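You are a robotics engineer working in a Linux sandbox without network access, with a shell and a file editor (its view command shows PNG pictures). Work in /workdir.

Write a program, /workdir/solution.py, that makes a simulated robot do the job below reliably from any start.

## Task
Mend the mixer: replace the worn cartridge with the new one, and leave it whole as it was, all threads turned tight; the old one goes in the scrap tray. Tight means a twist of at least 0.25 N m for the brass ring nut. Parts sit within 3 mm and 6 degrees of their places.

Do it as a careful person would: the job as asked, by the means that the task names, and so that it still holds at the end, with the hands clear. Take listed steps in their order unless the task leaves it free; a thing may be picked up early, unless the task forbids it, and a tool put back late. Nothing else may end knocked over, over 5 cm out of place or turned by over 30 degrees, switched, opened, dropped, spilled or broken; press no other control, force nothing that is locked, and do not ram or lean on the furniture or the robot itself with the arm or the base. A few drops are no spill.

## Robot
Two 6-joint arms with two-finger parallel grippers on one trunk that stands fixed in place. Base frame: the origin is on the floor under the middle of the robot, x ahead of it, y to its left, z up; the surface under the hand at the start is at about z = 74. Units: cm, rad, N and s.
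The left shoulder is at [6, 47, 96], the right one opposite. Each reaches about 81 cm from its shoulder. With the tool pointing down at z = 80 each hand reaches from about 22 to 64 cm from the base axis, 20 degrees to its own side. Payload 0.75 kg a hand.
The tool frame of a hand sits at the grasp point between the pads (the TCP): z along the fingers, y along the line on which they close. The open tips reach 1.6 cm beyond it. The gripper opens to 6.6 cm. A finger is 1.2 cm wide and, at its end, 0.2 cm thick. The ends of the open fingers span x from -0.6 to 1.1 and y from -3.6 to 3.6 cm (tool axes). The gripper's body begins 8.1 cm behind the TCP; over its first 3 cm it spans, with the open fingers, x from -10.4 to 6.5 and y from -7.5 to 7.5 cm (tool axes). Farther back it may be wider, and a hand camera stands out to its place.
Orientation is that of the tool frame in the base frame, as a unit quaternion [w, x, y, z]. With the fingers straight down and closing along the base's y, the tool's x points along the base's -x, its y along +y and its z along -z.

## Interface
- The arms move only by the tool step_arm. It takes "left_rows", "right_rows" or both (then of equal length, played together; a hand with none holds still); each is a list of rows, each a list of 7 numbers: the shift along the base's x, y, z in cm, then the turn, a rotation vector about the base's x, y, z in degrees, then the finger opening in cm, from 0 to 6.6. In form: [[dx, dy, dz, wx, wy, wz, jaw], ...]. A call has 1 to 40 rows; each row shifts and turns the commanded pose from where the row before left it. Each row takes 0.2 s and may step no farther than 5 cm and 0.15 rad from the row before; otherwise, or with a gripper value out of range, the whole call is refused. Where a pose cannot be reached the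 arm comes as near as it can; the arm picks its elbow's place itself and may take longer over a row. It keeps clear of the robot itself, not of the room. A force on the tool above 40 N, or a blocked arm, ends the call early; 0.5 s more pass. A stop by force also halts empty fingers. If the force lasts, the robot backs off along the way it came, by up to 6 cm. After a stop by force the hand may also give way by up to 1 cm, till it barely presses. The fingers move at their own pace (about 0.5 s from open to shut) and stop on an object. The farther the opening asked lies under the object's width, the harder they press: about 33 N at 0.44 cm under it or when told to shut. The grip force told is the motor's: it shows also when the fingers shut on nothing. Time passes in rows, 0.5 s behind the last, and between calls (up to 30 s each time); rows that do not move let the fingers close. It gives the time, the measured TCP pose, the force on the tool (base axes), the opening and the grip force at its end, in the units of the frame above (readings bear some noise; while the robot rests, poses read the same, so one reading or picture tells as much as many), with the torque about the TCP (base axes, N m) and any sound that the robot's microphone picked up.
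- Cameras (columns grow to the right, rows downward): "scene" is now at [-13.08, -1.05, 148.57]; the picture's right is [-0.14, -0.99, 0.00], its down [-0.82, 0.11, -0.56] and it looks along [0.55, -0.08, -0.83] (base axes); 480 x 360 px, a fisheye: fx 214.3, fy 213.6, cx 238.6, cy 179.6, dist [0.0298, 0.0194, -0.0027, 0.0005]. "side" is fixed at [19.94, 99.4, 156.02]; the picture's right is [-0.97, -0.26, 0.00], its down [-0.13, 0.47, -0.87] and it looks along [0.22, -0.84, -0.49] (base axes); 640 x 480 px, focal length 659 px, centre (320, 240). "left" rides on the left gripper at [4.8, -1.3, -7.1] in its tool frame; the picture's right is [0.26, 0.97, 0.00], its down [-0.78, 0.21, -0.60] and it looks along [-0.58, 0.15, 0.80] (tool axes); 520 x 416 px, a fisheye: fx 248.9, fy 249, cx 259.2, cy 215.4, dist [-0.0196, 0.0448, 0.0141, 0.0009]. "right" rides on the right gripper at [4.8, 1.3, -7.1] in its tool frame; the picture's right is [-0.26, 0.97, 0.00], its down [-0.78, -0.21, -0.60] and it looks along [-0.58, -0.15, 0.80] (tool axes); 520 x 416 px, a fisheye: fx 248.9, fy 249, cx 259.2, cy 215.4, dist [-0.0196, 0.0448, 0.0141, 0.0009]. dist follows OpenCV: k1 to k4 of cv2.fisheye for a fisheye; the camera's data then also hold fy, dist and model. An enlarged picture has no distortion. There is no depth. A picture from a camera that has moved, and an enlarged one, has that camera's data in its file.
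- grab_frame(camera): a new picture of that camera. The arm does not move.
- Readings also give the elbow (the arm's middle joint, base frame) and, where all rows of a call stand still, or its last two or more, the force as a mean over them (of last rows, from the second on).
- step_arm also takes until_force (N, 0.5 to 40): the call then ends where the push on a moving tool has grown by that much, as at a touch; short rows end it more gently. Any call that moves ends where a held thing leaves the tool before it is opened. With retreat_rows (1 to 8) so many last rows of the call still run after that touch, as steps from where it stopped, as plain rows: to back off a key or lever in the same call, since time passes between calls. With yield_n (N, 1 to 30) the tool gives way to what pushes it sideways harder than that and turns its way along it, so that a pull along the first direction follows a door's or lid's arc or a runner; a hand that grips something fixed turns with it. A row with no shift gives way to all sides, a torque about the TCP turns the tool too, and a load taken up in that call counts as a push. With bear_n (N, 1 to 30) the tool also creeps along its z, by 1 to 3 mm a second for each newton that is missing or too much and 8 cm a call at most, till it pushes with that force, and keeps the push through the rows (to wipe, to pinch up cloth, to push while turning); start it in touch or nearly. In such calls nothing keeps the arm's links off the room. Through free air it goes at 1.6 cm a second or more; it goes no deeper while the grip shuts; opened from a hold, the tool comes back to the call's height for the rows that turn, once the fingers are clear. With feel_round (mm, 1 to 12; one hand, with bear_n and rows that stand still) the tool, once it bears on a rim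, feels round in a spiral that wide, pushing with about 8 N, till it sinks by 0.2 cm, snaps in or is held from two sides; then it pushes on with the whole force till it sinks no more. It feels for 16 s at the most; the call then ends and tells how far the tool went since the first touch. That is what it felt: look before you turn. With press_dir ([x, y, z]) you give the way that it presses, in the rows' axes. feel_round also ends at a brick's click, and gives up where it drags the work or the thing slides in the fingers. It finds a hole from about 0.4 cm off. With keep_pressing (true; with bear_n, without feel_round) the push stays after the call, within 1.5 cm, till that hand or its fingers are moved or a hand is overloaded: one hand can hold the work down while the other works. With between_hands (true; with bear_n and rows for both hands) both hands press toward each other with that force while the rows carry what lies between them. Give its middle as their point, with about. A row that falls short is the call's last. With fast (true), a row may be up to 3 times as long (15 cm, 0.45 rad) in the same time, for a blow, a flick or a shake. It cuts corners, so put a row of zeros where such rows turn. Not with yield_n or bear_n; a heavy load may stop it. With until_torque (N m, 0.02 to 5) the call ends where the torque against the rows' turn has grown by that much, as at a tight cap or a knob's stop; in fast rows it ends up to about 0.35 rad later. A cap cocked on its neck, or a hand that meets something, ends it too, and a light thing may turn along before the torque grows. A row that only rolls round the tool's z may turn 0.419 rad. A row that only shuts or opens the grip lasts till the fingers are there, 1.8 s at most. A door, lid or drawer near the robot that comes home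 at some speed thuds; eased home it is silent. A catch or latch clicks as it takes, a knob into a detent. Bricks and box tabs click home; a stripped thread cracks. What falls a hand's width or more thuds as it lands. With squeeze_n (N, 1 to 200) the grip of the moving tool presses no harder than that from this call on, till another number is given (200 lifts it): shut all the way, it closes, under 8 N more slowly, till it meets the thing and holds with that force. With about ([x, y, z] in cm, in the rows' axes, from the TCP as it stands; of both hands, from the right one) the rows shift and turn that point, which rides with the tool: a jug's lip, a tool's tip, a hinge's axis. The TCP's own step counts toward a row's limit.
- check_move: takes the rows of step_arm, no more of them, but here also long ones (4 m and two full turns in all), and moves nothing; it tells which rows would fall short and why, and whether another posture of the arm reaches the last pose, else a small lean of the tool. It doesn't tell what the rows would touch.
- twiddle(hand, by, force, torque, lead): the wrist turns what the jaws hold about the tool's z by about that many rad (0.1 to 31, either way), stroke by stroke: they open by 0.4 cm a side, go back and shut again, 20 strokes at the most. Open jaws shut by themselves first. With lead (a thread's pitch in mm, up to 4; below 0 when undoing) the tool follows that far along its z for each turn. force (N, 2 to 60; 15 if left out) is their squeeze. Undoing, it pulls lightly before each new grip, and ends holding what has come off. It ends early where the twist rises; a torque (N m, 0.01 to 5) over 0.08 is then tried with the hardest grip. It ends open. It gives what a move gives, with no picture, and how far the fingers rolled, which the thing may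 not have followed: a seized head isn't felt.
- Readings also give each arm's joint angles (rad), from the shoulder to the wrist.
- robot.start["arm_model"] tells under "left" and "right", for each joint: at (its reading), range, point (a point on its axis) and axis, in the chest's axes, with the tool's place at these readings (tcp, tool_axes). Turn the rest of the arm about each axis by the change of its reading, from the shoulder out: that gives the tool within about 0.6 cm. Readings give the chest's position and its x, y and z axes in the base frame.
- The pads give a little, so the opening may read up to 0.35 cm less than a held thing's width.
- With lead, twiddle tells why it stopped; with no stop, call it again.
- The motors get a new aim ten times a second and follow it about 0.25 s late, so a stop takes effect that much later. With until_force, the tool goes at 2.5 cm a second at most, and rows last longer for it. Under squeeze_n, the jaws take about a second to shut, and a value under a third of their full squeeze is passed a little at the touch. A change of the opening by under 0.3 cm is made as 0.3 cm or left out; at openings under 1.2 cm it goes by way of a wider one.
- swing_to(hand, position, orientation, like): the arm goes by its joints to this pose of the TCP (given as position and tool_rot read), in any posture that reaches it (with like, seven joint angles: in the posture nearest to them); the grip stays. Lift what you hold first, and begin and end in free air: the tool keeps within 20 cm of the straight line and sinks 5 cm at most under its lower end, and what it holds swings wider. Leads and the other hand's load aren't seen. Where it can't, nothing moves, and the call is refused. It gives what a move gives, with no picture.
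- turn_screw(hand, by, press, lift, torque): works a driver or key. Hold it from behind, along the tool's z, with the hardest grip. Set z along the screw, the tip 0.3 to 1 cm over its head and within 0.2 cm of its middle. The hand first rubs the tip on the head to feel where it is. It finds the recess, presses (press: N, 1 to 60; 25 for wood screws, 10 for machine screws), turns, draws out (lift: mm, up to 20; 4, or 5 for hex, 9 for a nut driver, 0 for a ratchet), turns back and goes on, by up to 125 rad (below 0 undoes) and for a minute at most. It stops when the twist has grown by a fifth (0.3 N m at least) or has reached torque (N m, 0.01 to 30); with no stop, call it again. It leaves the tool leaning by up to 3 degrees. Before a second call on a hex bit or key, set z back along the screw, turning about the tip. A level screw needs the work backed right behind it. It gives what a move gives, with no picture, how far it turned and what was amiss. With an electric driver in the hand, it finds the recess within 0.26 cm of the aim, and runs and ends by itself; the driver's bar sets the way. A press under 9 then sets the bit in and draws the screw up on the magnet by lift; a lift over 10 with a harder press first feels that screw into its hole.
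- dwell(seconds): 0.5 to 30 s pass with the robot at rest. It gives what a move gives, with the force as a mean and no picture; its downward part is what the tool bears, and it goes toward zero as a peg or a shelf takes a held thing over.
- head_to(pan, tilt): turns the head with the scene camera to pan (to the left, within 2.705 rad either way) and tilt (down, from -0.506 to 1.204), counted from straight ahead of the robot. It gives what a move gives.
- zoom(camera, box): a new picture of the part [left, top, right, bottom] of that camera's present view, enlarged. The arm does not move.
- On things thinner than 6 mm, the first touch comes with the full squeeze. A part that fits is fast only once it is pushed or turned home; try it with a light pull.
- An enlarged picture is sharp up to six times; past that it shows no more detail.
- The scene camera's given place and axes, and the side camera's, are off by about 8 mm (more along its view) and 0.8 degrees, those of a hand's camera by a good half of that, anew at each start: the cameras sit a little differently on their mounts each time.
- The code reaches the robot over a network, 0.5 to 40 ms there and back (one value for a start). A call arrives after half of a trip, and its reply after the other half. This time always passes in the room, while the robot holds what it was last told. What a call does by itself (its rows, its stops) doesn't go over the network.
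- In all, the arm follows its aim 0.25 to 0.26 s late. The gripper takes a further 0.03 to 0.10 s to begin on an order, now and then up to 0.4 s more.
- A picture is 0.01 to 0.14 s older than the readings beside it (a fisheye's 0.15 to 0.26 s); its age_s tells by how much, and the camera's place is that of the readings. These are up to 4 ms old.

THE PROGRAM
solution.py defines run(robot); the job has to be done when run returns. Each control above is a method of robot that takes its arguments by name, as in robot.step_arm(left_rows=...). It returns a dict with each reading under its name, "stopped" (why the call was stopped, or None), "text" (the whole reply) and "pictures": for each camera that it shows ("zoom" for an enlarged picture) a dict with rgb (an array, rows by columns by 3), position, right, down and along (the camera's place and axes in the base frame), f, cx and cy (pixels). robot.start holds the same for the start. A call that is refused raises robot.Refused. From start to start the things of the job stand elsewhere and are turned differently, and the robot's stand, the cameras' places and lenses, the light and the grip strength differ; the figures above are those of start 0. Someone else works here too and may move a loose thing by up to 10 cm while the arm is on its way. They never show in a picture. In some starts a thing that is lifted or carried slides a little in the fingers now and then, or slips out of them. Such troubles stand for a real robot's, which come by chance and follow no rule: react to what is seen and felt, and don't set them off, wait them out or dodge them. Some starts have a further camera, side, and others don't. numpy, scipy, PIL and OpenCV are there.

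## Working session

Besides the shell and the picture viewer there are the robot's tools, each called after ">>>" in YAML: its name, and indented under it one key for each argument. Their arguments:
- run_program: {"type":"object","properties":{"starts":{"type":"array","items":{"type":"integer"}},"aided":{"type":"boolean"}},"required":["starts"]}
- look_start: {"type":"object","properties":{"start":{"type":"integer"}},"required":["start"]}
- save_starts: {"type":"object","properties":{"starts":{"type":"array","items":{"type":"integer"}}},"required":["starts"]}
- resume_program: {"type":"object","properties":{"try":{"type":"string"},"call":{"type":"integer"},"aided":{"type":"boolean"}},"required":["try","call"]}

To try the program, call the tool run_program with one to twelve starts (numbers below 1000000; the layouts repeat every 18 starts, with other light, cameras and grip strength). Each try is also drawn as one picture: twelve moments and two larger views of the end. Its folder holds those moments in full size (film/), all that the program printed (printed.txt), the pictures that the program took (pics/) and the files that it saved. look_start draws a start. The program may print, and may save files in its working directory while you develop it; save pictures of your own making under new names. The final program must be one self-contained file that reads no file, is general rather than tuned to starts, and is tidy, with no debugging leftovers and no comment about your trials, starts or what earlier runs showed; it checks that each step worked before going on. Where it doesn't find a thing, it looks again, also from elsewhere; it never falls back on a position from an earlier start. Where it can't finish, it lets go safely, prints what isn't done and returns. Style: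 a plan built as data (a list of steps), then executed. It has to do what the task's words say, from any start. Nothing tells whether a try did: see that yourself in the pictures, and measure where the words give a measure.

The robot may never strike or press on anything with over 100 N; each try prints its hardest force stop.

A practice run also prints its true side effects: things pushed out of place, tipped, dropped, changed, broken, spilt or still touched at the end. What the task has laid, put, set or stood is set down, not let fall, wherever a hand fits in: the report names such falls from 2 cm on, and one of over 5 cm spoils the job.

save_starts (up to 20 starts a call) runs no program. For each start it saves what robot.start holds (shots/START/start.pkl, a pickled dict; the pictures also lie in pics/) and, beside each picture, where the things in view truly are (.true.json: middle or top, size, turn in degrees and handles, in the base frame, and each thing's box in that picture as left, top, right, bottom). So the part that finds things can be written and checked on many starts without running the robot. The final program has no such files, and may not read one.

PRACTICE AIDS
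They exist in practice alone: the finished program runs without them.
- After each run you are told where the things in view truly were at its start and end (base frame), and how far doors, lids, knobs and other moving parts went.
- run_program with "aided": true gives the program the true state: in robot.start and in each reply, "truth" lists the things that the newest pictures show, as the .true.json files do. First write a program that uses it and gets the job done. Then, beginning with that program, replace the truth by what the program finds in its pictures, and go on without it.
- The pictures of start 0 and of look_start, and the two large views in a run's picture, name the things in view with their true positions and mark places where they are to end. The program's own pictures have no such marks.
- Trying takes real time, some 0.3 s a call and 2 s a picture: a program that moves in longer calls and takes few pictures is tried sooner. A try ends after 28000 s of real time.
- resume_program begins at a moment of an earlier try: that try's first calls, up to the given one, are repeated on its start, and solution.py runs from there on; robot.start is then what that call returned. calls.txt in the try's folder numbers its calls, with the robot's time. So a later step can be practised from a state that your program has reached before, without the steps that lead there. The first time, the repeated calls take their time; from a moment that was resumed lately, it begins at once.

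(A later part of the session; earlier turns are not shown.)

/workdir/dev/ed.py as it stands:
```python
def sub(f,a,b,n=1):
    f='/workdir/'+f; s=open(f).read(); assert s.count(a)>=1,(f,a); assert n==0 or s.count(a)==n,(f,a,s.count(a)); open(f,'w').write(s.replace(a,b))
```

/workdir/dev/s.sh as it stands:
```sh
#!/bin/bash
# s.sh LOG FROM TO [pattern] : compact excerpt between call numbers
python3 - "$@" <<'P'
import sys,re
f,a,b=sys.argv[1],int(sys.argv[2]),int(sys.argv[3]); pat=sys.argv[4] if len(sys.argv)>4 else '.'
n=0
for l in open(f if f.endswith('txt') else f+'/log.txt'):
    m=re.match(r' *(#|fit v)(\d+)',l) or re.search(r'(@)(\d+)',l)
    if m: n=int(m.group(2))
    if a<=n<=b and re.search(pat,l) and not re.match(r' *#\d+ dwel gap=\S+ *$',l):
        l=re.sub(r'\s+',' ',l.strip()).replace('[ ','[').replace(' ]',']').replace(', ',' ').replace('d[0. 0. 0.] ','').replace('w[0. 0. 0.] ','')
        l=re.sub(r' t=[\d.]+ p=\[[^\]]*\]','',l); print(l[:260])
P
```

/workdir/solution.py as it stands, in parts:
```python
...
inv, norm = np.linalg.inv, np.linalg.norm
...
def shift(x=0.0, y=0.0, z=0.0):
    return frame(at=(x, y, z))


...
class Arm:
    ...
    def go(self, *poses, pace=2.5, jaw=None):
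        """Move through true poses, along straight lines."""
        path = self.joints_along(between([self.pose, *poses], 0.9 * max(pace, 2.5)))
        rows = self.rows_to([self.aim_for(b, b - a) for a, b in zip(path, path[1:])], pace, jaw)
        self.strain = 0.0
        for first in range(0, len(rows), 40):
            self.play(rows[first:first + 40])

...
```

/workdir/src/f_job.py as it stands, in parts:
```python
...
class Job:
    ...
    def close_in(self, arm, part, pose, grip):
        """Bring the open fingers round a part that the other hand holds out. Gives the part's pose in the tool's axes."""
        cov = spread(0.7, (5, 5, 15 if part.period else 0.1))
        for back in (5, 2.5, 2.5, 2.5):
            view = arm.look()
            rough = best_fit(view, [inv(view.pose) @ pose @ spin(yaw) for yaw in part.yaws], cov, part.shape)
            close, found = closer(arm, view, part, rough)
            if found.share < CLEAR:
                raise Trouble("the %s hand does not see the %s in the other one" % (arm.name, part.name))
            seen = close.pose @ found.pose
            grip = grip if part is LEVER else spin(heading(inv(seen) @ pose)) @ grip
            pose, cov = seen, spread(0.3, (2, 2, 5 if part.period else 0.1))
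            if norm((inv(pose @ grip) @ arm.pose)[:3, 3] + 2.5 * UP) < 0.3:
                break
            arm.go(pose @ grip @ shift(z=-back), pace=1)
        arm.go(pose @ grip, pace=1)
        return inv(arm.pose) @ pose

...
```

```bash
cd /workdir && dev/s.sh runs/052_start11 168 270 '> |= |!!|fit|gap=' | cut -c1-210 | grep -v "dwel" | head -90
```

```text
#168 r n1 d[-0.01 -0.04 -0.5] w[-0. -0. -0.] F=[2.0 2.9 4.1] Tz=0.08 gap=3.78 gf=0.1
= z 77.82 strain -0.04
#169 r n1 d[0.01 0.01 -0.5] w[-0. -0. -0.] F=[0.3 -0.6 3.5] Tz=0.09 gap=3.78 gf=0.0
= z 77.32 strain -0.04
#170 r n1 d[-0. 0.07 -0.5] w[-0. -0. -0.] F=[-3.2 -4.6 2.9] Tz=0.05 gap=3.78 gf=0.1
= z 76.63 strain -0.23
#171 r n1 d[0. 0.04 -0.5] w[-0. -0. -0.] F=[-5.0 -8.1 4.2] Tz=0.04 gap=3.78 gf=0.0
= z 76.07 strain -0.28
#172 r n2 F=[-6.8 -10.7 5.5] Tz=0.02 gap=2.82 gf=32.7
> rise right 3.50 way=[0.03 0.08 1.] @172
#173 r n6 d[0.21 0.54 4.9] w[1.1 -0.5 0.3] F=[0.3 0.0 -7.4] Tz=-0.04 gap=2.82 gf=32.6
> hand_over right right (0,) @173
> travel right [36. -14. 106.] z[0. 0.] yaw -135.0 @173
#174 r n19 d[3.09 -11.5 25.54] w[2. -0.9 -32.1] F=[-12.1 -11.9 -8.6] Tz=0.02 gap=2.82 gf=33.2
#175 l n2 F=[3.2 0.1 1.4] Tz=-0.01 gap=4.19 gf=0.1
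#176 r n22 d[0.44 13.64 6.89] w[59.1 42.5 -111.] F=[12.8 13.9 5.3] Tz=0.08 gap=2.82 gf=33.1
#177 l n22 d[6.07 -34.97 12.54] w[-22.5 -46. -92.6] F=[-6.1 7.3 -6.0] Tz=-0.06 gap=4.19 gf=0.1
> close_in left new cartridge [37.06 0.24 110.61] z[-14.2 41.5] yaw 179.4 [0. 0.25 5.5] z[0. 0.] yaw -90.0 @177
fit v180 new cartridge n291 sc118 sh0.42 wh0.42 d[0.12 0.75 -0.15] [6.9 0.1 -36.3]
fit v180 new cartridge n283 sc155 sh0.55 wh0.52 d[0.38 0.21 0.39] [3. -2.8 7.6]
fit v181 new cartridge n280 sc158 sh0.58 wh0.52 d[0.07 0. -0.51] [-1.3 -0.2 -2.7]
#182 l n5 d[1.48 -2.18 -2.89] w[-3.7 -1.5 -1.7] F=[1.6 -1.8 5.8] Tz=-0.1 gap=4.19 gf=0.0
fit v185 new cartridge n258 sc154 sh0.60 wh0.56 d[0.01 0.07 0.23] [0.8 -0.2 1.]
fit v185 new cartridge n253 sc121 sh0.50 wh0.47 d[0.04 0.04 0.24] [0.8 -0.4 -15.5]
fit v186 new cartridge n258 sc148 sh0.58 wh0.53 d[0.05 0.01 -0.23] [-0.8 0.2 -1.2]
#187 l n3 d[0.46 -2.04 -1.04] w[-0.2 -0.4 -0.2] F=[-7.6 8.6 -4.8] Tz=-0.12 gap=4.19 gf=0.0
fit v190 new cartridge n256 sc156 sh0.61 wh0.58 d[-0.01 -0.02 0.17] [0.6 -0.1 0.1]
fit v190 new cartridge n242 sc114 sh0.50 wh0.47 d[-0.05 0.01 0.25] [0.9 -0.1 -16.8]
fit v191 new cartridge n256 sc152 sh0.60 wh0.55 d[0.04 0. -0.14] [-0.7 0.1 -0.2]
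#192 l n2 d[-0.57 0.38 1.65] w[-1.2 -0.9 -0.3] F=[1.7 -1.8 -6.4] Tz=0.09 gap=4.19 gf=0.1
fit v195 new cartridge n257 sc155 sh0.60 wh0.58 d[0.04 0.08 0.14] [0.7 -0. 0.5]
fit v195 new cartridge n246 sc119 sh0.50 wh0.48 d[0.06 0.05 0.2] [0.9 -0.1 -13.2]
fit v196 new cartridge n256 sc147 sh0.58 wh0.54 d[0.03 -0. -0.13] [-0.7 0. -0.5]
#197 l n1 d[-0.15 0.24 0.31] w[-0.2 -0.2 0.3] F=[9.5 -8.4 5.0] Tz=-0.13 gap=4.19 gf=0.1
#198 l n5 d[0.93 -2.41 -2.62] w[1. 0.8 -0.1] F=[-7.9 9.0 -5.9] Tz=-0.1 gap=4.19 gf=0.1
#199 l n2 F=[-7.9 8.6 0.0] Tz=0.24 gap=2.82 gf=33.5
> separate right left @199
#200 l n2 F=[-1.9 1.3 -0.6] Tz=0.11 gap=4.93 gf=0.1
#201 l n8 d[-1.77 5.84 5.04] w[-0.4 -0.4 0.2] F=[7.3 -8.0 4.8] Tz=0.16 gap=4.93 gf=0.0
#202 l n22 d[-6.91 35.26 -13.87] w[26.6 51.9 93.] F=[5.8 -0.6 3.1] Tz=-0.04 gap=4.93 gf=0.0
#203 r n22 d[-1.02 -13.59 -7.59] w[-52.6 -38.8 116.3] F=[-9.7 -9.8 -6.8] Tz=-0.06 gap=2.82 gf=33.0
!! the fingers did not close on the new cartridge
> recover @203
> rise right 0.00 @203
#204 r n1 d[-0. -0. -0.] F=[-9.9 -8.5 -6.5] Tz=-0.04 gap=2.82 gf=33.5
> stand_ready right new cartridge (0,) @204
> hand_over right right (0,) @204
> travel right [36. -14. 106.] z[0. 0.] yaw -135.0 @204
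#205 r n2 d[0.54 -0.41 1.53] w[-0.6 -4.2 -2.4] F=[2.2 1.5 -3.9] Tz=0.04 gap=2.82 gf=33.5
#206 l n2 F=[6.5 -1.4 3.9] Tz=0.0 gap=4.22 gf=0.0
#207 r n22 d[0.36 13.91 5.74] w[57.5 43.2 -111.8] F=[10.3 11.4 3.1] Tz=0.1 gap=2.82 gf=33.2
#208 l n22 d[6.7 -34.89 13.65] w[-21.6 -47.1 -92.6] F=[-7.2 7.5 -7.4] Tz=-0.04 gap=4.22 gf=0.0
> close_in left new cartridge [36.85 0.08 110.29] z[-14.2 41.7] yaw 179.8 [0. 0.25 5.5] z[0. 0.] yaw -90.0 @208
fit v211 new cartridge n270 sc114 sh0.43 wh0.38 d[0.4 0.54 0.] [2.8 -3.6 -8.9]
fit v211 new cartridge n283 sc155 sh0.55 wh0.52 d[0.38 0.26 0.4] [2.8 -2.9 7.5]
fit v212 new cartridge n280 sc152 sh0.55 wh0.51 d[0.05 0.01 -0.45] [-1.1 -0.1 -3.3]
#213 l n5 d[0.91 -2.47 -2.91] w[-3.9 -0.8 -2.2] F=[1.3 0.1 6.3] Tz=-0.13 gap=4.22 gf=0.1
fit v217 new cartridge n260 sc145 sh0.56 wh0.52 d[0.07 0. 0.3] [0.8 -0.5 1.5]
fit v217 new cartridge n257 sc118 sh0.47 wh0.45 d[0.04 -0.03 0.28] [0.5 -0.5 -12.3]
fit v218 new cartridge n260 sc144 sh0.56 wh0.51 d[0.03 0.01 -0.33] [-0.9 0.3 -1.5]
#219 l n3 d[0.44 -2.02 -1.31] w[-0.3 -0.1 -0.3] F=[-0.7 2.3 2.0] Tz=-0.15 gap=4.22 gf=0.1
fit v221 new cartridge n256 sc150 sh0.59 wh0.56 d[-0.03 0.08 0.19] [0.9 0.1 0.6]
fit v221 new cartridge n243 sc114 sh0.48 wh0.45 d[0. 0.09 0.26] [1.2 -0.2 -11.8]
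fit v222 new cartridge n257 sc147 sh0.58 wh0.53 d[0.03 -0. -0.15] [-0.8 0.1 -0.6]
#223 l n2 d[-0.32 0.57 1.61] w[-1. -0.9 0.2] F=[4.0 -2.9 -3.2] Tz=-0.18 gap=4.22 gf=0.1
fit v228 new cartridge n257 sc144 sh0.56 wh0.53 d[0.04 0.03 0.24] [0.7 -0.2 3.]
fit v228 new cartridge n247 sc115 sh0.48 wh0.45 d[0.02 0.01 0.33] [0.8 -0.2 -11.3]
fit v229 new cartridge n258 sc147 sh0.58 wh0.53 d[0.03 0.02 -0.2] [-0.8 0.3 -3.3]
#230 l n1 d[0.13 -0. 0.32] w[-0.3 -0.4 0.4] F=[-0.9 1.6 -4.9] Tz=-0.11 gap=4.22 gf=0.1
#231 l n5 d[0.86 -2.44 -2.88] w[1.2 0.7 -0.2] F=[-6.9 8.7 -5.1] Tz=-0.16 gap=4.22 gf=0.0
#232 l n2 F=[-7.9 8.9 -0.4] Tz=0.03 gap=2.82 gf=33.2
> separate right left @232
#233 l n2 F=[-4.9 4.0 -3.4] Tz=0.13 gap=4.93 gf=0.1
#234 l n8 d[-1.62 5.9 4.82] w[-0.3 -0.4 0.4] F=[9.6 -8.9 4.6] Tz=0.08 gap=4.93 gf=0.1
#235 l n22 d[-7.05 35.44 -13.25] w[26.4 51.7 92.7] F=[8.6 -1.1 3.7] Tz=-0.02 gap=4.93 gf=0.1
#236 r n22 d[-0.77 -13.44 -7.29] w[-53. -39. 116.] F=[-11.3 -12.2 -8.6] Tz=-0.04 gap=2.82 gf=32.8
!! the fingers did not close on the new cartridge
> recover @236
> rise right 0.00 @236
#237 r n1 d[-0. -0. -0.] w[-0. -0. 0.] F=[-11.0 -10.3 -7.9] Tz=-0.01 gap=2.82 gf=33.5
> stand_ready right new cartridge (0,) @237
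> hand_over right right (0,) @237
> travel right [36. -14. 106.] z[0. 0.] yaw -135.0 @237
#238 r n2 d[0.28 -0.57 1.44] w[-0.9 -3.4 -1.8] F=[1.5 0.2 -7.4] Tz=-0.02 gap=2.82 gf=33.0
#239 l n2 F=[2.5 -0.1 0.2] Tz=0.01 gap=4.22 gf=0.0
#240 r n22 d[0.49 14.02 5.78] w[57.5 42.6 -111.9] F=[11.4 15.1 6.2] Tz=0.1 gap=2.82 gf=32.8
#241 l n22 d[6.49 -34.77 13.79] w[-21.8 -46.7 -92.8] F=[-6.2 7.3 -6.9] Tz=-0.07 gap=4.22 gf=0.1
> close_in left new cartridge [36.94 0.1 110.2] z[-14.6 41.5] yaw 180.0 [0. 0.25 5.5] z[0. 0.] yaw -90.0 @241
fit v244 new cartridge n285 sc142 sh0.50 wh0.48 d[0.11 0.42 0.35] [3. -0.2 -3.2]
fit v244 new cartridge n285 sc162 sh0.57 wh0.54 d[0.39 0.22 0.47] [2.4 -3.3 9.3]
```

```bash
cd /workdir && python3 - <<'E'
exec(open('dev/ed.py').read())
sub('src/f_job.py', """        arm.go(pose @ grip, pace=1)
        return inv(arm.pose) @ pose""", """        arm.go(pose @ grip @ shift(z=-0.35), pace=1)
        return inv(arm.pose) @ pose""")
E
./build.sh dev/wrap.py && tail -3 solution.py && grep -c LOOP solution.py
```

```text
        log(traceback.format_exc()); print(traceback.format_exc()[-600:])
    finally:
        log(f'==== end @{SPY[0].n} t={SPY[0].clock}'); flush()
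0
```

>>> run_program:
  starts: [234,235,236,237,238,239,240,241,242,243,244,245]
  aided: true

```text
start 234: the program ran to its end; ended at 812 s after 545 calls; force stops 0; side effects: none; picture: runs/053_start234/film.png
truly, at the start (base frame, cm): new cartridge middle [54.9, -2.7, 77.4], turned 103.0 degrees; dome cover middle [42.0, -17.0, 87.2], turned -125.0 degrees; mixer lever middle [44.6, -18.8, 91.4], turned -125.0 degrees; scrap tray top [35.1, -5.5, 74.4], turned -173.0 degrees; scrap tray middle [35.1, -5.5, 75.2], turned -173.0 degrees; fork grid middle [63.5, -45.5, 75.3], turned 0.0 degrees
truly, at the end (base frame, cm): new cartridge middle [42.0, -17.0, 87.6], turned 55.0 degrees; dome cover middle [42.0, -17.0, 87.2], turned -126.0 degrees; mixer lever middle [44.6, -18.8, 91.4], turned -125.0 degrees; worn cartridge middle [35.5, -5.2, 77.8], turned -119.0 degrees; scrap tray top [35.1, -5.5, 74.4], turned -173.0 degrees
The mixer is mended.

start 235: the program ran to its end; ended at 915 s after 589 calls; force stops 0; side effects: none; picture: runs/053_start235/film.png
truly, at the start (base frame, cm): new cartridge middle [39.6, 12.3, 77.4], turned 63.0 degrees; dome cover middle [37.0, -7.0, 87.2], turned -125.0 degrees; mixer lever middle [39.6, -8.8, 91.4], turned -125.0 degrees; scrap tray top [44.2, 25.9, 74.4], turned -67.0 degrees; scrap tray middle [44.2, 25.9, 75.2], turned -67.0 degrees; tap leaflet middle [68.6, 21.0, 87.3], turned -76.0 degrees
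truly, at the end (base frame, cm): new cartridge middle [37.0, -7.0, 87.6], turned 54.0 degrees; brass ring nut middle [37.0, -7.0, 87.2], turned 23.0 degrees; dome cover middle [37.0, -7.0, 87.2], turned -156.0 degrees; mixer lever middle [39.6, -8.9, 91.4], turned -125.0 degrees; worn cartridge middle [44.2, 25.8, 77.8], turned -164.0 degrees; scrap tray top [44.2, 25.9, 74.4], turned -67.0 degrees; scrap tray middle [44.2, 25.9, 75.2], turned -67.0 degrees; fork grid middle [58.5, -48.0, 75.3], turned 0.0 degrees; fork grid middle [58.5, -35.5, 75.3], turned 0.0 degrees
The mixer is mended.

start 236: the program ran to its end; ended at 247 s after 125 calls; force stops 0; side effects: none; picture: runs/053_start236/film.png
truly, at the start (base frame, cm): new cartridge middle [37.5, 15.6, 77.4], turned 39.0 degrees; dome cover middle [42.0, -7.0, 87.2], turned -125.0 degrees; mixer lever middle [44.6, -8.8, 91.4], turned -125.0 degrees; scrap tray top [51.9, 14.5, 74.4], turned 75.0 degrees; scrap tray middle [51.9, 14.5, 75.2], turned 75.0 degrees
truly, at the end (base frame, cm): new cartridge middle [37.5, 15.6, 77.4], turned 39.0 degrees; brass ring nut middle [42.0, -7.0, 87.2], turned -125.0 degrees; dome cover middle [42.0, -7.0, 87.2], turned -125.0 degrees; mixer lever middle [64.9, -12.6, 75.9], turned 9.0 degrees; worn cartridge middle [42.0, -7.0, 87.6], turned -125.0 degrees; scrap tray top [51.9, 14.5, 74.4], turned 75.0 degrees
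take the lever off: the lever slipped out of the hand
take the lever off: the lever is not seen
take the lever off: the lever is not seen
take the lever off: the lever is not seen
take the lever off: the lever is not seen
take the lever off: the lever is not seen
Not done: take the lever off; take the dome cover off; take the ring nut off; put the worn cartridge in the scrap tray; put the new cartridge in; screw the ring nut on; press the dome cover on; press the lever on

start 237: the program ran to its end; ended at 1156 s after 714 calls; force stops 0; side effects: none; picture: runs/053_start237/film.png
truly, at the start (base frame, cm): new cartridge middle [39.1, 6.5, 77.4], turned -81.0 degrees; dome cover middle [47.0, -12.0, 87.2], turned -125.0 degrees; mixer lever middle [49.6, -13.8, 91.4], turned -125.0 degrees; scrap tray top [55.6, 17.9, 74.4], turned 94.0 degrees; scrap tray middle [55.6, 17.9, 75.2], turned 94.0 degrees
truly, at the end (base frame, cm): new cartridge middle [47.0, -12.0, 87.6], turned -125.0 degrees; dome cover middle [47.0, -12.0, 87.2], turned -135.0 degrees; mixer lever middle [49.6, -13.8, 91.4], turned -125.0 degrees; worn cartridge middle [56.2, 17.6, 77.8], turned -45.0 degrees; scrap tray top [55.6, 17.9, 74.4], turned 94.0 degrees
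put the new cartridge in: the hand does not come to rest over the new cartridge
The mixer is mended.

start 238: the program ran to its end; ended at 1004 s after 608 calls; force stops 0; side effects: none; picture: runs/053_start238/film.png
truly, at the start (base frame, cm): new cartridge middle [33.8, 0.0, 77.4], turned -139.0 degrees; dome cover middle [42.0, -12.0, 87.2], turned -125.0 degrees; mixer lever middle [44.6, -13.8, 91.4], turned -125.0 degrees; scrap tray top [48.1, 7.8, 74.4], turned -122.0 degrees; scrap tray middle [48.1, 7.8, 75.2], turned -122.0 degrees
truly, at the end (base frame, cm): new cartridge middle [42.0, -12.0, 87.6], turned -125.0 degrees; brass ring nut middle [42.0, -12.0, 87.2], turned 59.0 degrees; dome cover middle [42.0, -12.0, 87.2], turned -125.0 degrees; mixer lever middle [44.7, -13.8, 91.4], turned -124.0 degrees; worn cartridge middle [48.6, 8.2, 77.8], turned -30.0 degrees; scrap tray top [48.1, 7.8, 74.4], turned -122.0 degrees
The mixer is mended.

start 239: the program ran to its end; ended at 946 s after 618 calls; force stops 0; side effects: none; picture: runs/053_start239/film.png
truly, at the start (base frame, cm): new cartridge middle [32.0, 11.2, 77.4], turned -74.0 degrees; dome cover middle [37.0, -7.0, 87.2], turned -125.0 degrees; mixer lever middle [39.6, -8.8, 91.4], turned -125.0 degrees; scrap tray top [45.5, 16.5, 74.4], turned 46.0 degrees; scrap tray middle [45.5, 16.5, 75.2], turned 46.0 degrees; tap leaflet middle [66.0, 29.9, 87.3], turned -84.0 degrees
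truly, at the end (base frame, cm): new cartridge middle [37.0, -7.0, 87.6], turned -125.0 degrees; brass ring nut middle [37.0, -7.0, 87.2], turned 43.0 degrees; dome cover middle [37.0, -7.0, 87.2], turned -119.0 degrees; mixer lever middle [39.6, -8.9, 91.4], turned -125.0 degrees; worn cartridge middle [45.4, 16.4, 77.8], turned -31.0 degrees; scrap tray top [45.5, 16.5, 74.4], turned 46.0 degrees; dome nut middle [51.0, 62.0, 75.0], turned 90.0 degrees
The mixer is mended.

start 240: the program ran to its end; ended at 900 s after 593 calls; force stops 0; side effects: none; picture: runs/053_start240/film.png
truly, at the start (base frame, cm): new cartridge middle [56.8, -3.6, 77.4], turned 146.0 degrees; dome cover middle [47.0, -22.0, 87.2], turned -125.0 degrees; mixer lever middle [49.6, -23.8, 91.4], turned -125.0 degrees; scrap tray top [45.5, 9.1, 74.4], turned -83.0 degrees; scrap tray middle [45.5, 9.1, 75.2], turned -83.0 degrees
truly, at the end (base frame, cm): new cartridge middle [47.0, -22.0, 87.6], turned 55.0 degrees; brass ring nut middle [47.0, -22.0, 87.2], turned 20.0 degrees; dome cover middle [47.0, -22.0, 87.2], turned -132.0 degrees; mixer lever middle [49.6, -23.8, 91.4], turned -125.0 degrees; worn cartridge middle [45.6, 8.9, 77.8], turned -90.0 degrees; scrap tray top [45.5, 9.1, 74.4], turned -83.0 degrees
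The mixer is mended.

start 241: the program ran to its end; ended at 730 s after 472 calls; force stops 0; side effects: none; picture: runs/053_start241/film.png
truly, at the start (base frame, cm): new cartridge middle [28.6, -12.2, 77.4], turned -22.0 degrees; dome cover middle [42.0, -17.0, 87.2], turned -125.0 degrees; mixer lever middle [44.6, -18.8, 91.4], turned -125.0 degrees; scrap tray top [33.5, -1.4, 74.4], turned 113.0 degrees; scrap tray middle [33.5, -1.4, 75.2], turned 113.0 degrees; tap leaflet middle [61.6, 16.5, 87.3], turned -91.0 degrees
truly, at the end (base frame, cm): new cartridge middle [42.0, -17.0, 87.6], turned -125.0 degrees; dome cover middle [42.0, -17.0, 87.2], turned -125.0 degrees; mixer lever middle [44.6, -18.8, 91.4], turned -125.0 degrees; worn cartridge middle [33.7, -1.3, 77.8], turned -119.0 degrees; scrap tray top [33.5, -1.4, 74.4], turned 113.0 degrees
The mixer is mended.

start 242: the program ran to its end; ended at 1037 s after 661 calls; force stops 0; side effects: none; picture: runs/053_start242/film.png
truly, at the start (base frame, cm): new cartridge middle [52.0, 5.7, 77.4], turned -135.0 degrees; dome cover middle [42.0, -12.0, 87.2], turned -125.0 degrees; mixer lever middle [44.6, -13.8, 91.4], turned -125.0 degrees; scrap tray top [39.8, 26.1, 74.4], turned -90.0 degrees; scrap tray middle [39.8, 26.1, 75.2], turned -90.0 degrees
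truly, at the end (base frame, cm): new cartridge middle [42.0, -12.0, 87.6], turned -126.0 degrees; dome cover middle [42.0, -12.0, 87.2], turned -124.0 degrees; mixer lever middle [44.6, -13.8, 91.4], turned -125.0 degrees; worn cartridge middle [40.2, 26.5, 77.8], turned -75.0 degrees; scrap tray top [39.8, 26.1, 74.4], turned -90.0 degrees; scrap tray middle [39.8, 26.1, 75.2], turned -90.0 degrees
The mixer is mended.

start 243: the program ran to its end; ended at 1372 s after 831 calls; force stops 0; side effects: none; picture: runs/053_start243/film.png
truly, at the start (base frame, cm): new cartridge middle [47.6, -2.9, 77.4], turned 107.0 degrees; dome cover middle [47.0, -17.0, 87.2], turned -125.0 degrees; mixer lever middle [49.6, -18.8, 91.4], turned -125.0 degrees; scrap tray top [51.5, 9.3, 74.4], turned -88.0 degrees; scrap tray middle [51.5, 9.3, 75.2], turned -88.0 degrees
truly, at the end (base frame, cm): new cartridge middle [47.0, -17.0, 87.6], turned 55.0 degrees; brass ring nut middle [47.0, -17.0, 87.2], turned 47.0 degrees; dome cover middle [47.0, -17.0, 87.2], turned -122.0 degrees; mixer lever middle [49.6, -18.9, 91.4], turned -126.0 degrees; worn cartridge middle [50.3, 10.1, 77.8], turned -89.0 degrees; scrap tray top [51.5, 9.3, 74.4], turned -88.0 degrees
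put the new cartridge in: the new cartridge did not sit well in the hand
The mixer is mended.

start 244: the program ran to its end; ended at 830 s after 544 calls; force stops 0; side effects: none; picture: runs/053_start244/film.png
truly, at the start (base frame, cm): new cartridge middle [30.4, -2.9, 77.4], turned -35.0 degrees; dome cover middle [42.0, -7.0, 87.2], turned -125.0 degrees; mixer lever middle [44.6, -8.8, 91.4], turned -125.0 degrees; scrap tray top [33.8, 15.6, 74.4], turned 158.0 degrees; scrap tray middle [33.8, 15.6, 75.2], turned 158.0 degrees; fork grid middle [63.5, -35.5, 75.3], turned 0.0 degrees
truly, at the end (base frame, cm): new cartridge middle [42.0, -7.0, 87.6], turned -125.0 degrees; brass ring nut middle [42.0, -7.0, 87.2], turned -23.0 degrees; dome cover middle [42.0, -7.0, 87.2], turned -125.0 degrees; mixer lever middle [44.6, -8.8, 91.4], turned -125.0 degrees; worn cartridge middle [33.9, 16.1, 77.8], turned 0.0 degrees; scrap tray top [33.8, 15.6, 74.4], turned 158.0 degrees; scrap tray middle [33.8, 15.6, 75.2], turned 158.0 degrees
The mixer is mended.

start 245: the program ran to its end; ended at 978 s after 629 calls; force stops 0; side effects: none; picture: runs/053_start245/film.png
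truly, at the start (base frame, cm): new cartridge middle [27.2, 0.8, 77.4], turned -165.0 degrees; dome cover middle [37.0, -12.0, 87.2], turned -125.0 degrees; mixer lever middle [39.6, -13.8, 91.4], turned -125.0 degrees; scrap tray top [38.3, 26.7, 74.4], turned -80.0 degrees; scrap tray middle [38.3, 26.7, 75.2], turned -80.0 degrees; tap leaflet middle [61.6, 10.3, 87.3], turned -75.0 degrees
truly, at the end (base frame, cm): new cartridge middle [37.0, -12.0, 87.6], turned -125.0 degrees; dome cover middle [37.0, -12.0, 87.2], turned -115.0 degrees; mixer lever middle [39.7, -13.8, 91.4], turned -124.0 degrees; worn cartridge middle [38.3, 26.7, 77.8], turned -150.0 degrees; scrap tray top [38.3, 26.7, 74.4], turned -80.0 degrees; scrap tray middle [38.3, 26.7, 75.2], turned -80.0 degrees
press the lever on: the lever slipped out of the hand
The mixer is mended.
```

```bash
cd /workdir && dev/s.sh runs/053_start236 40 125 '> |= |!!|gap=|heard' | grep -v "dwel gap=\S* *$" | cut -c1-200 | head -70
```

```text
= place True err [-0.8 -0.3 0.4 0.8 0.6 0.7] [0.58 -0.06 0.05] tool [42.46 -7.8 98.15] z[-1.2 -0.] yaw -34.8
> settle right [42.67 -7.84 94.57] z[0. 0.] yaw 145.3 within=0.08 @41
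#42 r n2 d[-0.4 0.36 3.61] w[3.6 -2.8 0.2] F=[11.6 12.3 -0.6] Tz=0.01 gap=6.59 gf=0.1
#43 r n11 d[0.57 -0.34 -7.33] w[-3.4 4.1 0.] F=[0.4 2.2 4.0] Tz=0.02 gap=6.59 gf=0.1
#44 r n15 d[-0.02 -0.11 -0.33] w[-0.8 0.7 0.1] F=[-3.7 -3.7 2.6] Tz=-0.01 gap=6.59 gf=0.1
= miss [-0.02 -0.01 -0.08] 0.36
> sight_again right lever @44
> sight_mixer right @44
= place True err [-0.8 -0.3 0.5 0.9 0.4 0.5] [0.55 -0.06 0.08] tool [42.66 -7.82 94.45] z[0.3 0.2] yaw -34.8
#47 r n5 d[0.01 0.01 -2.88] F=[2.8 3.4 4.1] Tz=0.03 gap=6.59 gf=0.2
= z 91.51 strain -0.06
#48 r n2 F=[3.1 3.0 4.9] Tz=-0.03 gap=4.06 gf=33.1
> rise right 3.33 pace=0.50 @48
#49 r n11 d[0.01 0.01 4.84] w[1.2 -1.1 -0.] F=[1.1 1.3 -7.3] Tz=-0.02 gap=4.06 gf=33.1 heard: pop
> set_aside right @49
> set_down right [34.47 1.1 74.] z[0. 0.] yaw 135.0 @49
> travel right [34.29 1.26 79.14] z[0.1 -0.] yaw -45.2 @49
#50 r n24 d[-8.57 9.59 -16.93] w[-2.4 0.7 170.1] F=[4.7 5.3 2.9] Tz=-0.04 gap=0.0 gf=25.4 stopped in row 5 (right hand): the held thing left the tool; the commanded pose is now the measured one
!! the lever slipped out of the hand
> recover @50
#51 r n2 F=[-0.7 -1.9 -0.2] Tz=0.05 gap=6.59 gf=0.2
> rise right 1.44 @51
#52 r n1 d[-0.01 -0.01 0.77] w[-0.6 0.5 -0.] F=[-14.3 -17.2 -5.8] Tz=0.07 gap=6.59 gf=0.1
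> take_off lever @52
> stand_ready right lever (0,) @52
> search_fallen lever @52
#53 r n26 d[-14.16 -37.91 9.9] w[0.6 -1.9 8.1] F=[0.1 0.5 -7.6] Tz=0.0 gap=6.59 gf=0.0
> look_over lever [42.47 -7.7 91.57] @55
> travel right [42.47 -7.7 98.] z[0. 0.] yaw -132.3 @55
#56 r n25 d[14.83 37.1 -10.3] w[-1.9 1.5 48.5] F=[-13.9 -14.9 -4.7] Tz=-0.03 gap=6.59 gf=0.2
= place True err [-0.8 -0.3 0.6 0.9 0.3 0.5] [0.53 -0.06 0.1] tool [42. -7.51 97.14] z[1.1 1.2] yaw 48.0
= over 0.28 [41.54 -8.21 88.99] lean 3 <true#61 [64.9 -12.6 75.9] foot 74.0 yaw 99.0 tilt 0>
> get_hold lever right (0,) @61
> pick_up right lever @61
> reach_for right lever (0,) @61
> travel right [42.07 -7.94 97.57] z[-1.9 -1.9] yaw 177.2 6.60 @61
#62 r n8 d[-0.03 -0.57 -0.47] w[-1.6 0. -51.2] F=[5.9 6.0 4.1] Tz=0.0 gap=6.59 gf=0.0
> sight_again right lever @62
> sight_fallen right lever @62
= fallen True [41.51 -7.39 88.99] lean 1 <true#65 [64.9 -12.6 75.9] foot 74.0 yaw 99.0 tilt 0>
#66 r n2 d[-0.34 0.89 -0.54] w[3. -1.4 1.4] F=[17.5 20.6 2.7] Tz=-0.04 gap=6.59 gf=0.0
> sight_again right lever @66
> sight_fallen right lever @66
= fallen False [41.51 -7.39 88.99] lean 1 <true#70 [64.9 -12.6 75.9] foot 74.0 yaw 99.0 tilt 0>
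> search_fallen lever @70
#71 r n26 d[-14.64 -37.34 10.92] w[-0.2 -0.9 2.] F=[0.8 1.4 -5.7] Tz=-0.03 gap=6.59 gf=0.1
> look_over lever [42.47 -7.7 91.57] @73
> travel right [42.47 -7.7 98.] z[0. 0.] yaw -132.3 @73
#74 r n24 d[14.89 37.16 -9.79] w[-1.6 1.3 47.7] F=[-13.8 -15.9 -5.7] Tz=0.02 gap=6.59 gf=0.0
= place True err [-0.8 -0.3 0.6 0.9 0.2 0.5] [0.54 -0.07 0.1] tool [41.94 -7.4 97.24] z[1.1 1.] yaw 47.7
= over 0.31 [41.95 -7.94 88.89] lean 8 <true#79 [64.9 -12.6 75.9] foot 74.0 yaw 99.0 tilt 0>
!! the lever is not seen
> recover @79
#80 r n2 F=[-8.2 -9.7 -2.0] Tz=0.01 gap=6.59 gf=0.0
> rise right 0.75 @80
#81 r n1 d[0.01 0.01 -0.3] w[-1.1 0.9 -0.1] F=[-13.8 -16.5 -4.6] Tz=0.02 gap=6.59 gf=0.0
> take_off lever @81
> stand_ready right lever (0,) @81
> search_fallen lever @81
#82 r n25 d[-14.73 -37.34 9.66] w[1.5 -3.1 -47.5] F=[1.2 1.5 -6.4] Tz=-0.02 gap=6.59 gf=0.1
> look_over lever [42.47 -7.7 91.57] @84
> travel right [42.47 -7.7 98.] z[0. 0.] yaw -132.3 @84
#85 r n24 d[14.71 37.51 -9.33] w[-1.1 1.7 47.5] F=[-10.4 -14.0 -3.2] Tz=-0.01 gap=6.59 gf=0.2
= place True err [-0.7 -0.3 0.6 0.9 0.3 0.6] [0.59 -0.08 0.1] tool [41.94 -7.32 97.33] z[0.9 0.9] yaw 47.6
= over 0.28 [41.51 -8.16 89.02] lean 3 <true#89 [64.9 -12.6 75.9] foot 74.0 yaw 99.0 tilt 0>
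!! the lever is not seen
> recover @89
#90 r n2 F=[-3.9 -4.1 -1.0] Tz=0.02 gap=6.59 gf=0.0
> rise right 0.69 @90
#91 r n1 d[0.02 0.03 -0.07] w[-0.8 0.6 -0.1] F=[-14.3 -16.5 -5.8] Tz=0.03 gap=6.59 gf=0.1
```

View /workdir/runs/053_start236/film.png

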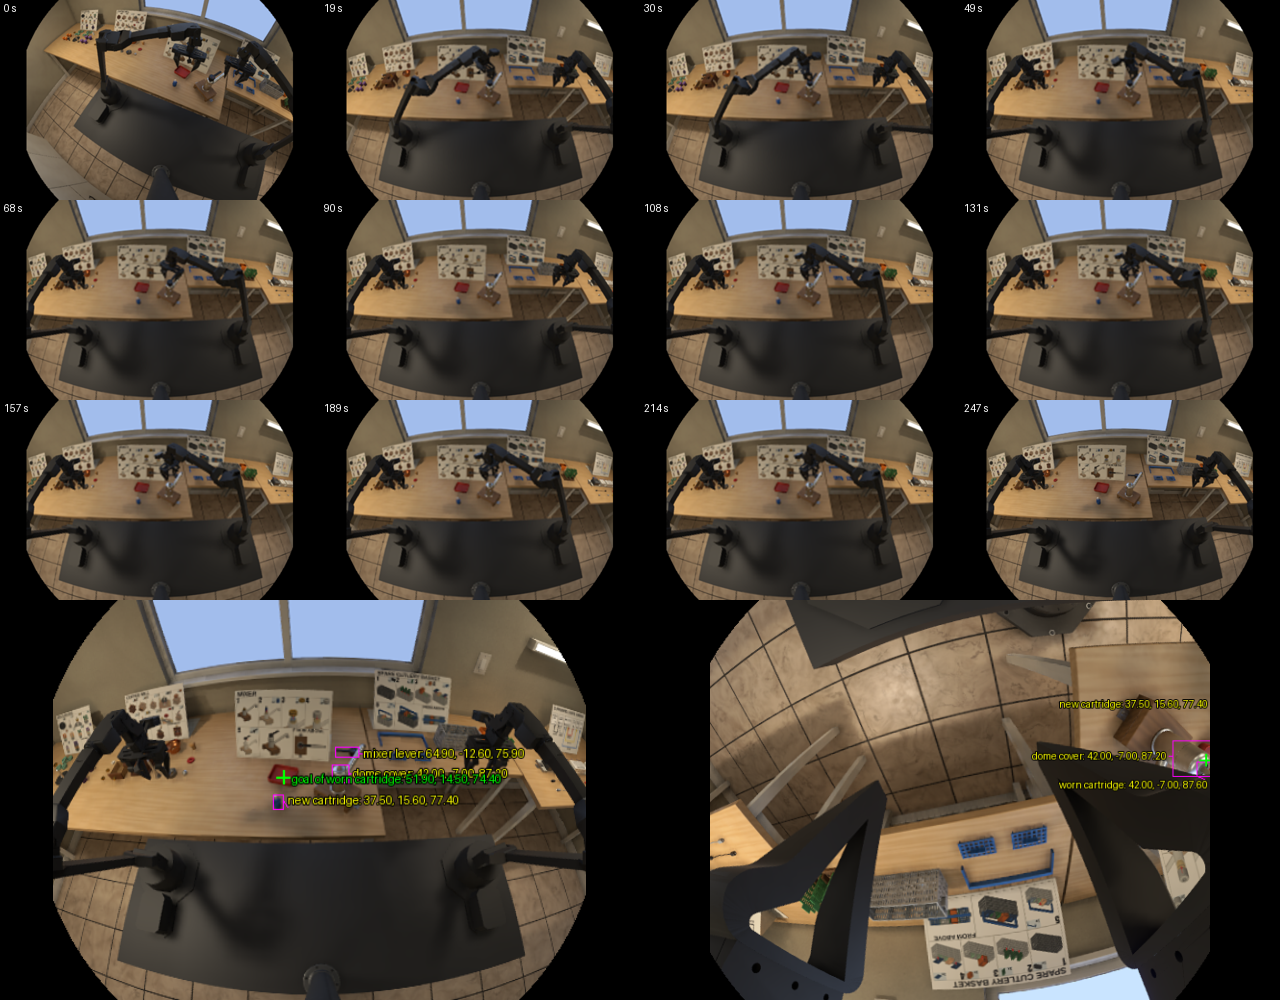

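```bash
cd /workdir && cat dev/ck.py; cat dev/off.py | head -50; ls runs/053_start236/ | head -60 | tr '\n' ' '; grep "= mixer" runs/053_start236/log.txt
```

```text
exec(open('/workdir/dev/off.py').read())
PARTS = {p.name: p for p in (MIXER, NEW, WORN, NUT, DOME, LEVER, TRAY)}
def restored(path):
    class U(pickle.Unpickler):
        def persistent_load(s, i): return None if i == 'robot' else PARTS[i]
    d = U(open(path, 'rb')).load()
    def make(cls, dd): o = cls.__new__(cls); o.__dict__.update(dd); return o
    job = make(Job, d['job']); job.arms = [make(Arm, a) for a in d['arms']]; job.main = job.arms[0]; job.bench = make(Bench, d['bench'])
    return job
import sys,pickle,glob,json,time
for f in sorted(glob.glob('/workdir/src/*.py')): exec(compile(open(f).read(),f,'exec'))
from PIL import Image
np.set_printoptions(precision=2,suppress=True,linewidth=200)
def load(p):
    d=pickle.load(open(p,'rb')); v=View.__new__(View); v.__dict__.update(d); v.name=p
    for k,b in d.get('png',{}).items(): a=cv2.imdecode(b,-1); setattr(v,k,a if k=='rgb' else a>0)
    v.log=cv2.GaussianBlur(np.log(v.rgb.astype(np.float32)+25),(0,0),0.6); return v
SC=[f'/workdir/runs/033_start{k}' for k in range(12)]+[f'/workdir/runs/034_start{k}' for k in range(30,36)]
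def sheet(ims,cols,out='/tmp/m.png'):
    h=max(i.shape[0] for i in ims); w=max(i.shape[1] for i in ims); ims=[np.pad(i,((0,h-i.shape[0]),(0,w-i.shape[1]),(0,0))) for i in ims]
    while len(ims)%cols: ims.append(0*ims[0])
    Image.fromarray(np.vstack([np.hstack(ims[i:i+cols]) for i in range(0,len(ims),cols)]).astype(np.uint8)).save(out)
def drawfit(v,f,size=400,pad=15):
    p=f.pixels; c=(p.min(0)+p.max(0))/2; h=(p.max(0)-p.min(0)).max()+2*pad; x0,y0=c-h/2; k=size/h
    im=cv2.warpAffine(v.rgb,np.array([[k,0,-x0*k],[0,k,-y0*k]]),(size,size),flags=cv2.INTER_CUBIC)
    for u,g in zip(p,f.matches): cv2.circle(im,tuple(int(a) for a in np.round((u-[x0,y0])*k*16)),14,(int(255*(1-g)),int(255*g),0),-1,cv2.LINE_AA,4)
    return im
calls.txt ck0.pkl ck10.pkl ck124.pkl ck13.pkl ck37.pkl ck7.pkl film film.png log.txt pics printed.txt solution.py v10.jpg v10.pkl v100.jpg v100.pkl v105.jpg v105.pkl v109.jpg v109.pkl v11.jpg v11.pkl v110.jpg v110.pkl v111.jpg v111.pkl v116.jpg v116.pkl v12.jpg v12.pkl v120.jpg v120.pkl v121.jpg v121.pkl v122.jpg v122.pkl v13.jpg v13.pkl v17.jpg v17.pkl v21.jpg v21.pkl v24.jpg v24.pkl v29.jpg v29.pkl v32.jpg v32.pkl v37.jpg v37.pkl v41.jpg v41.pkl v46.jpg v46.pkl v5.jpg v5.pkl v55.jpg v55.pkl v59.jpg  = mixer [42.47 -7.7  74.  ] z[0. 0.] yaw -34.7 <true#7 [42.0, -7.0, 87.2] foot 85.2 yaw -35.0 tilt 0> ['17.9/-179', '16.7/-90', '18.0/-6']
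```

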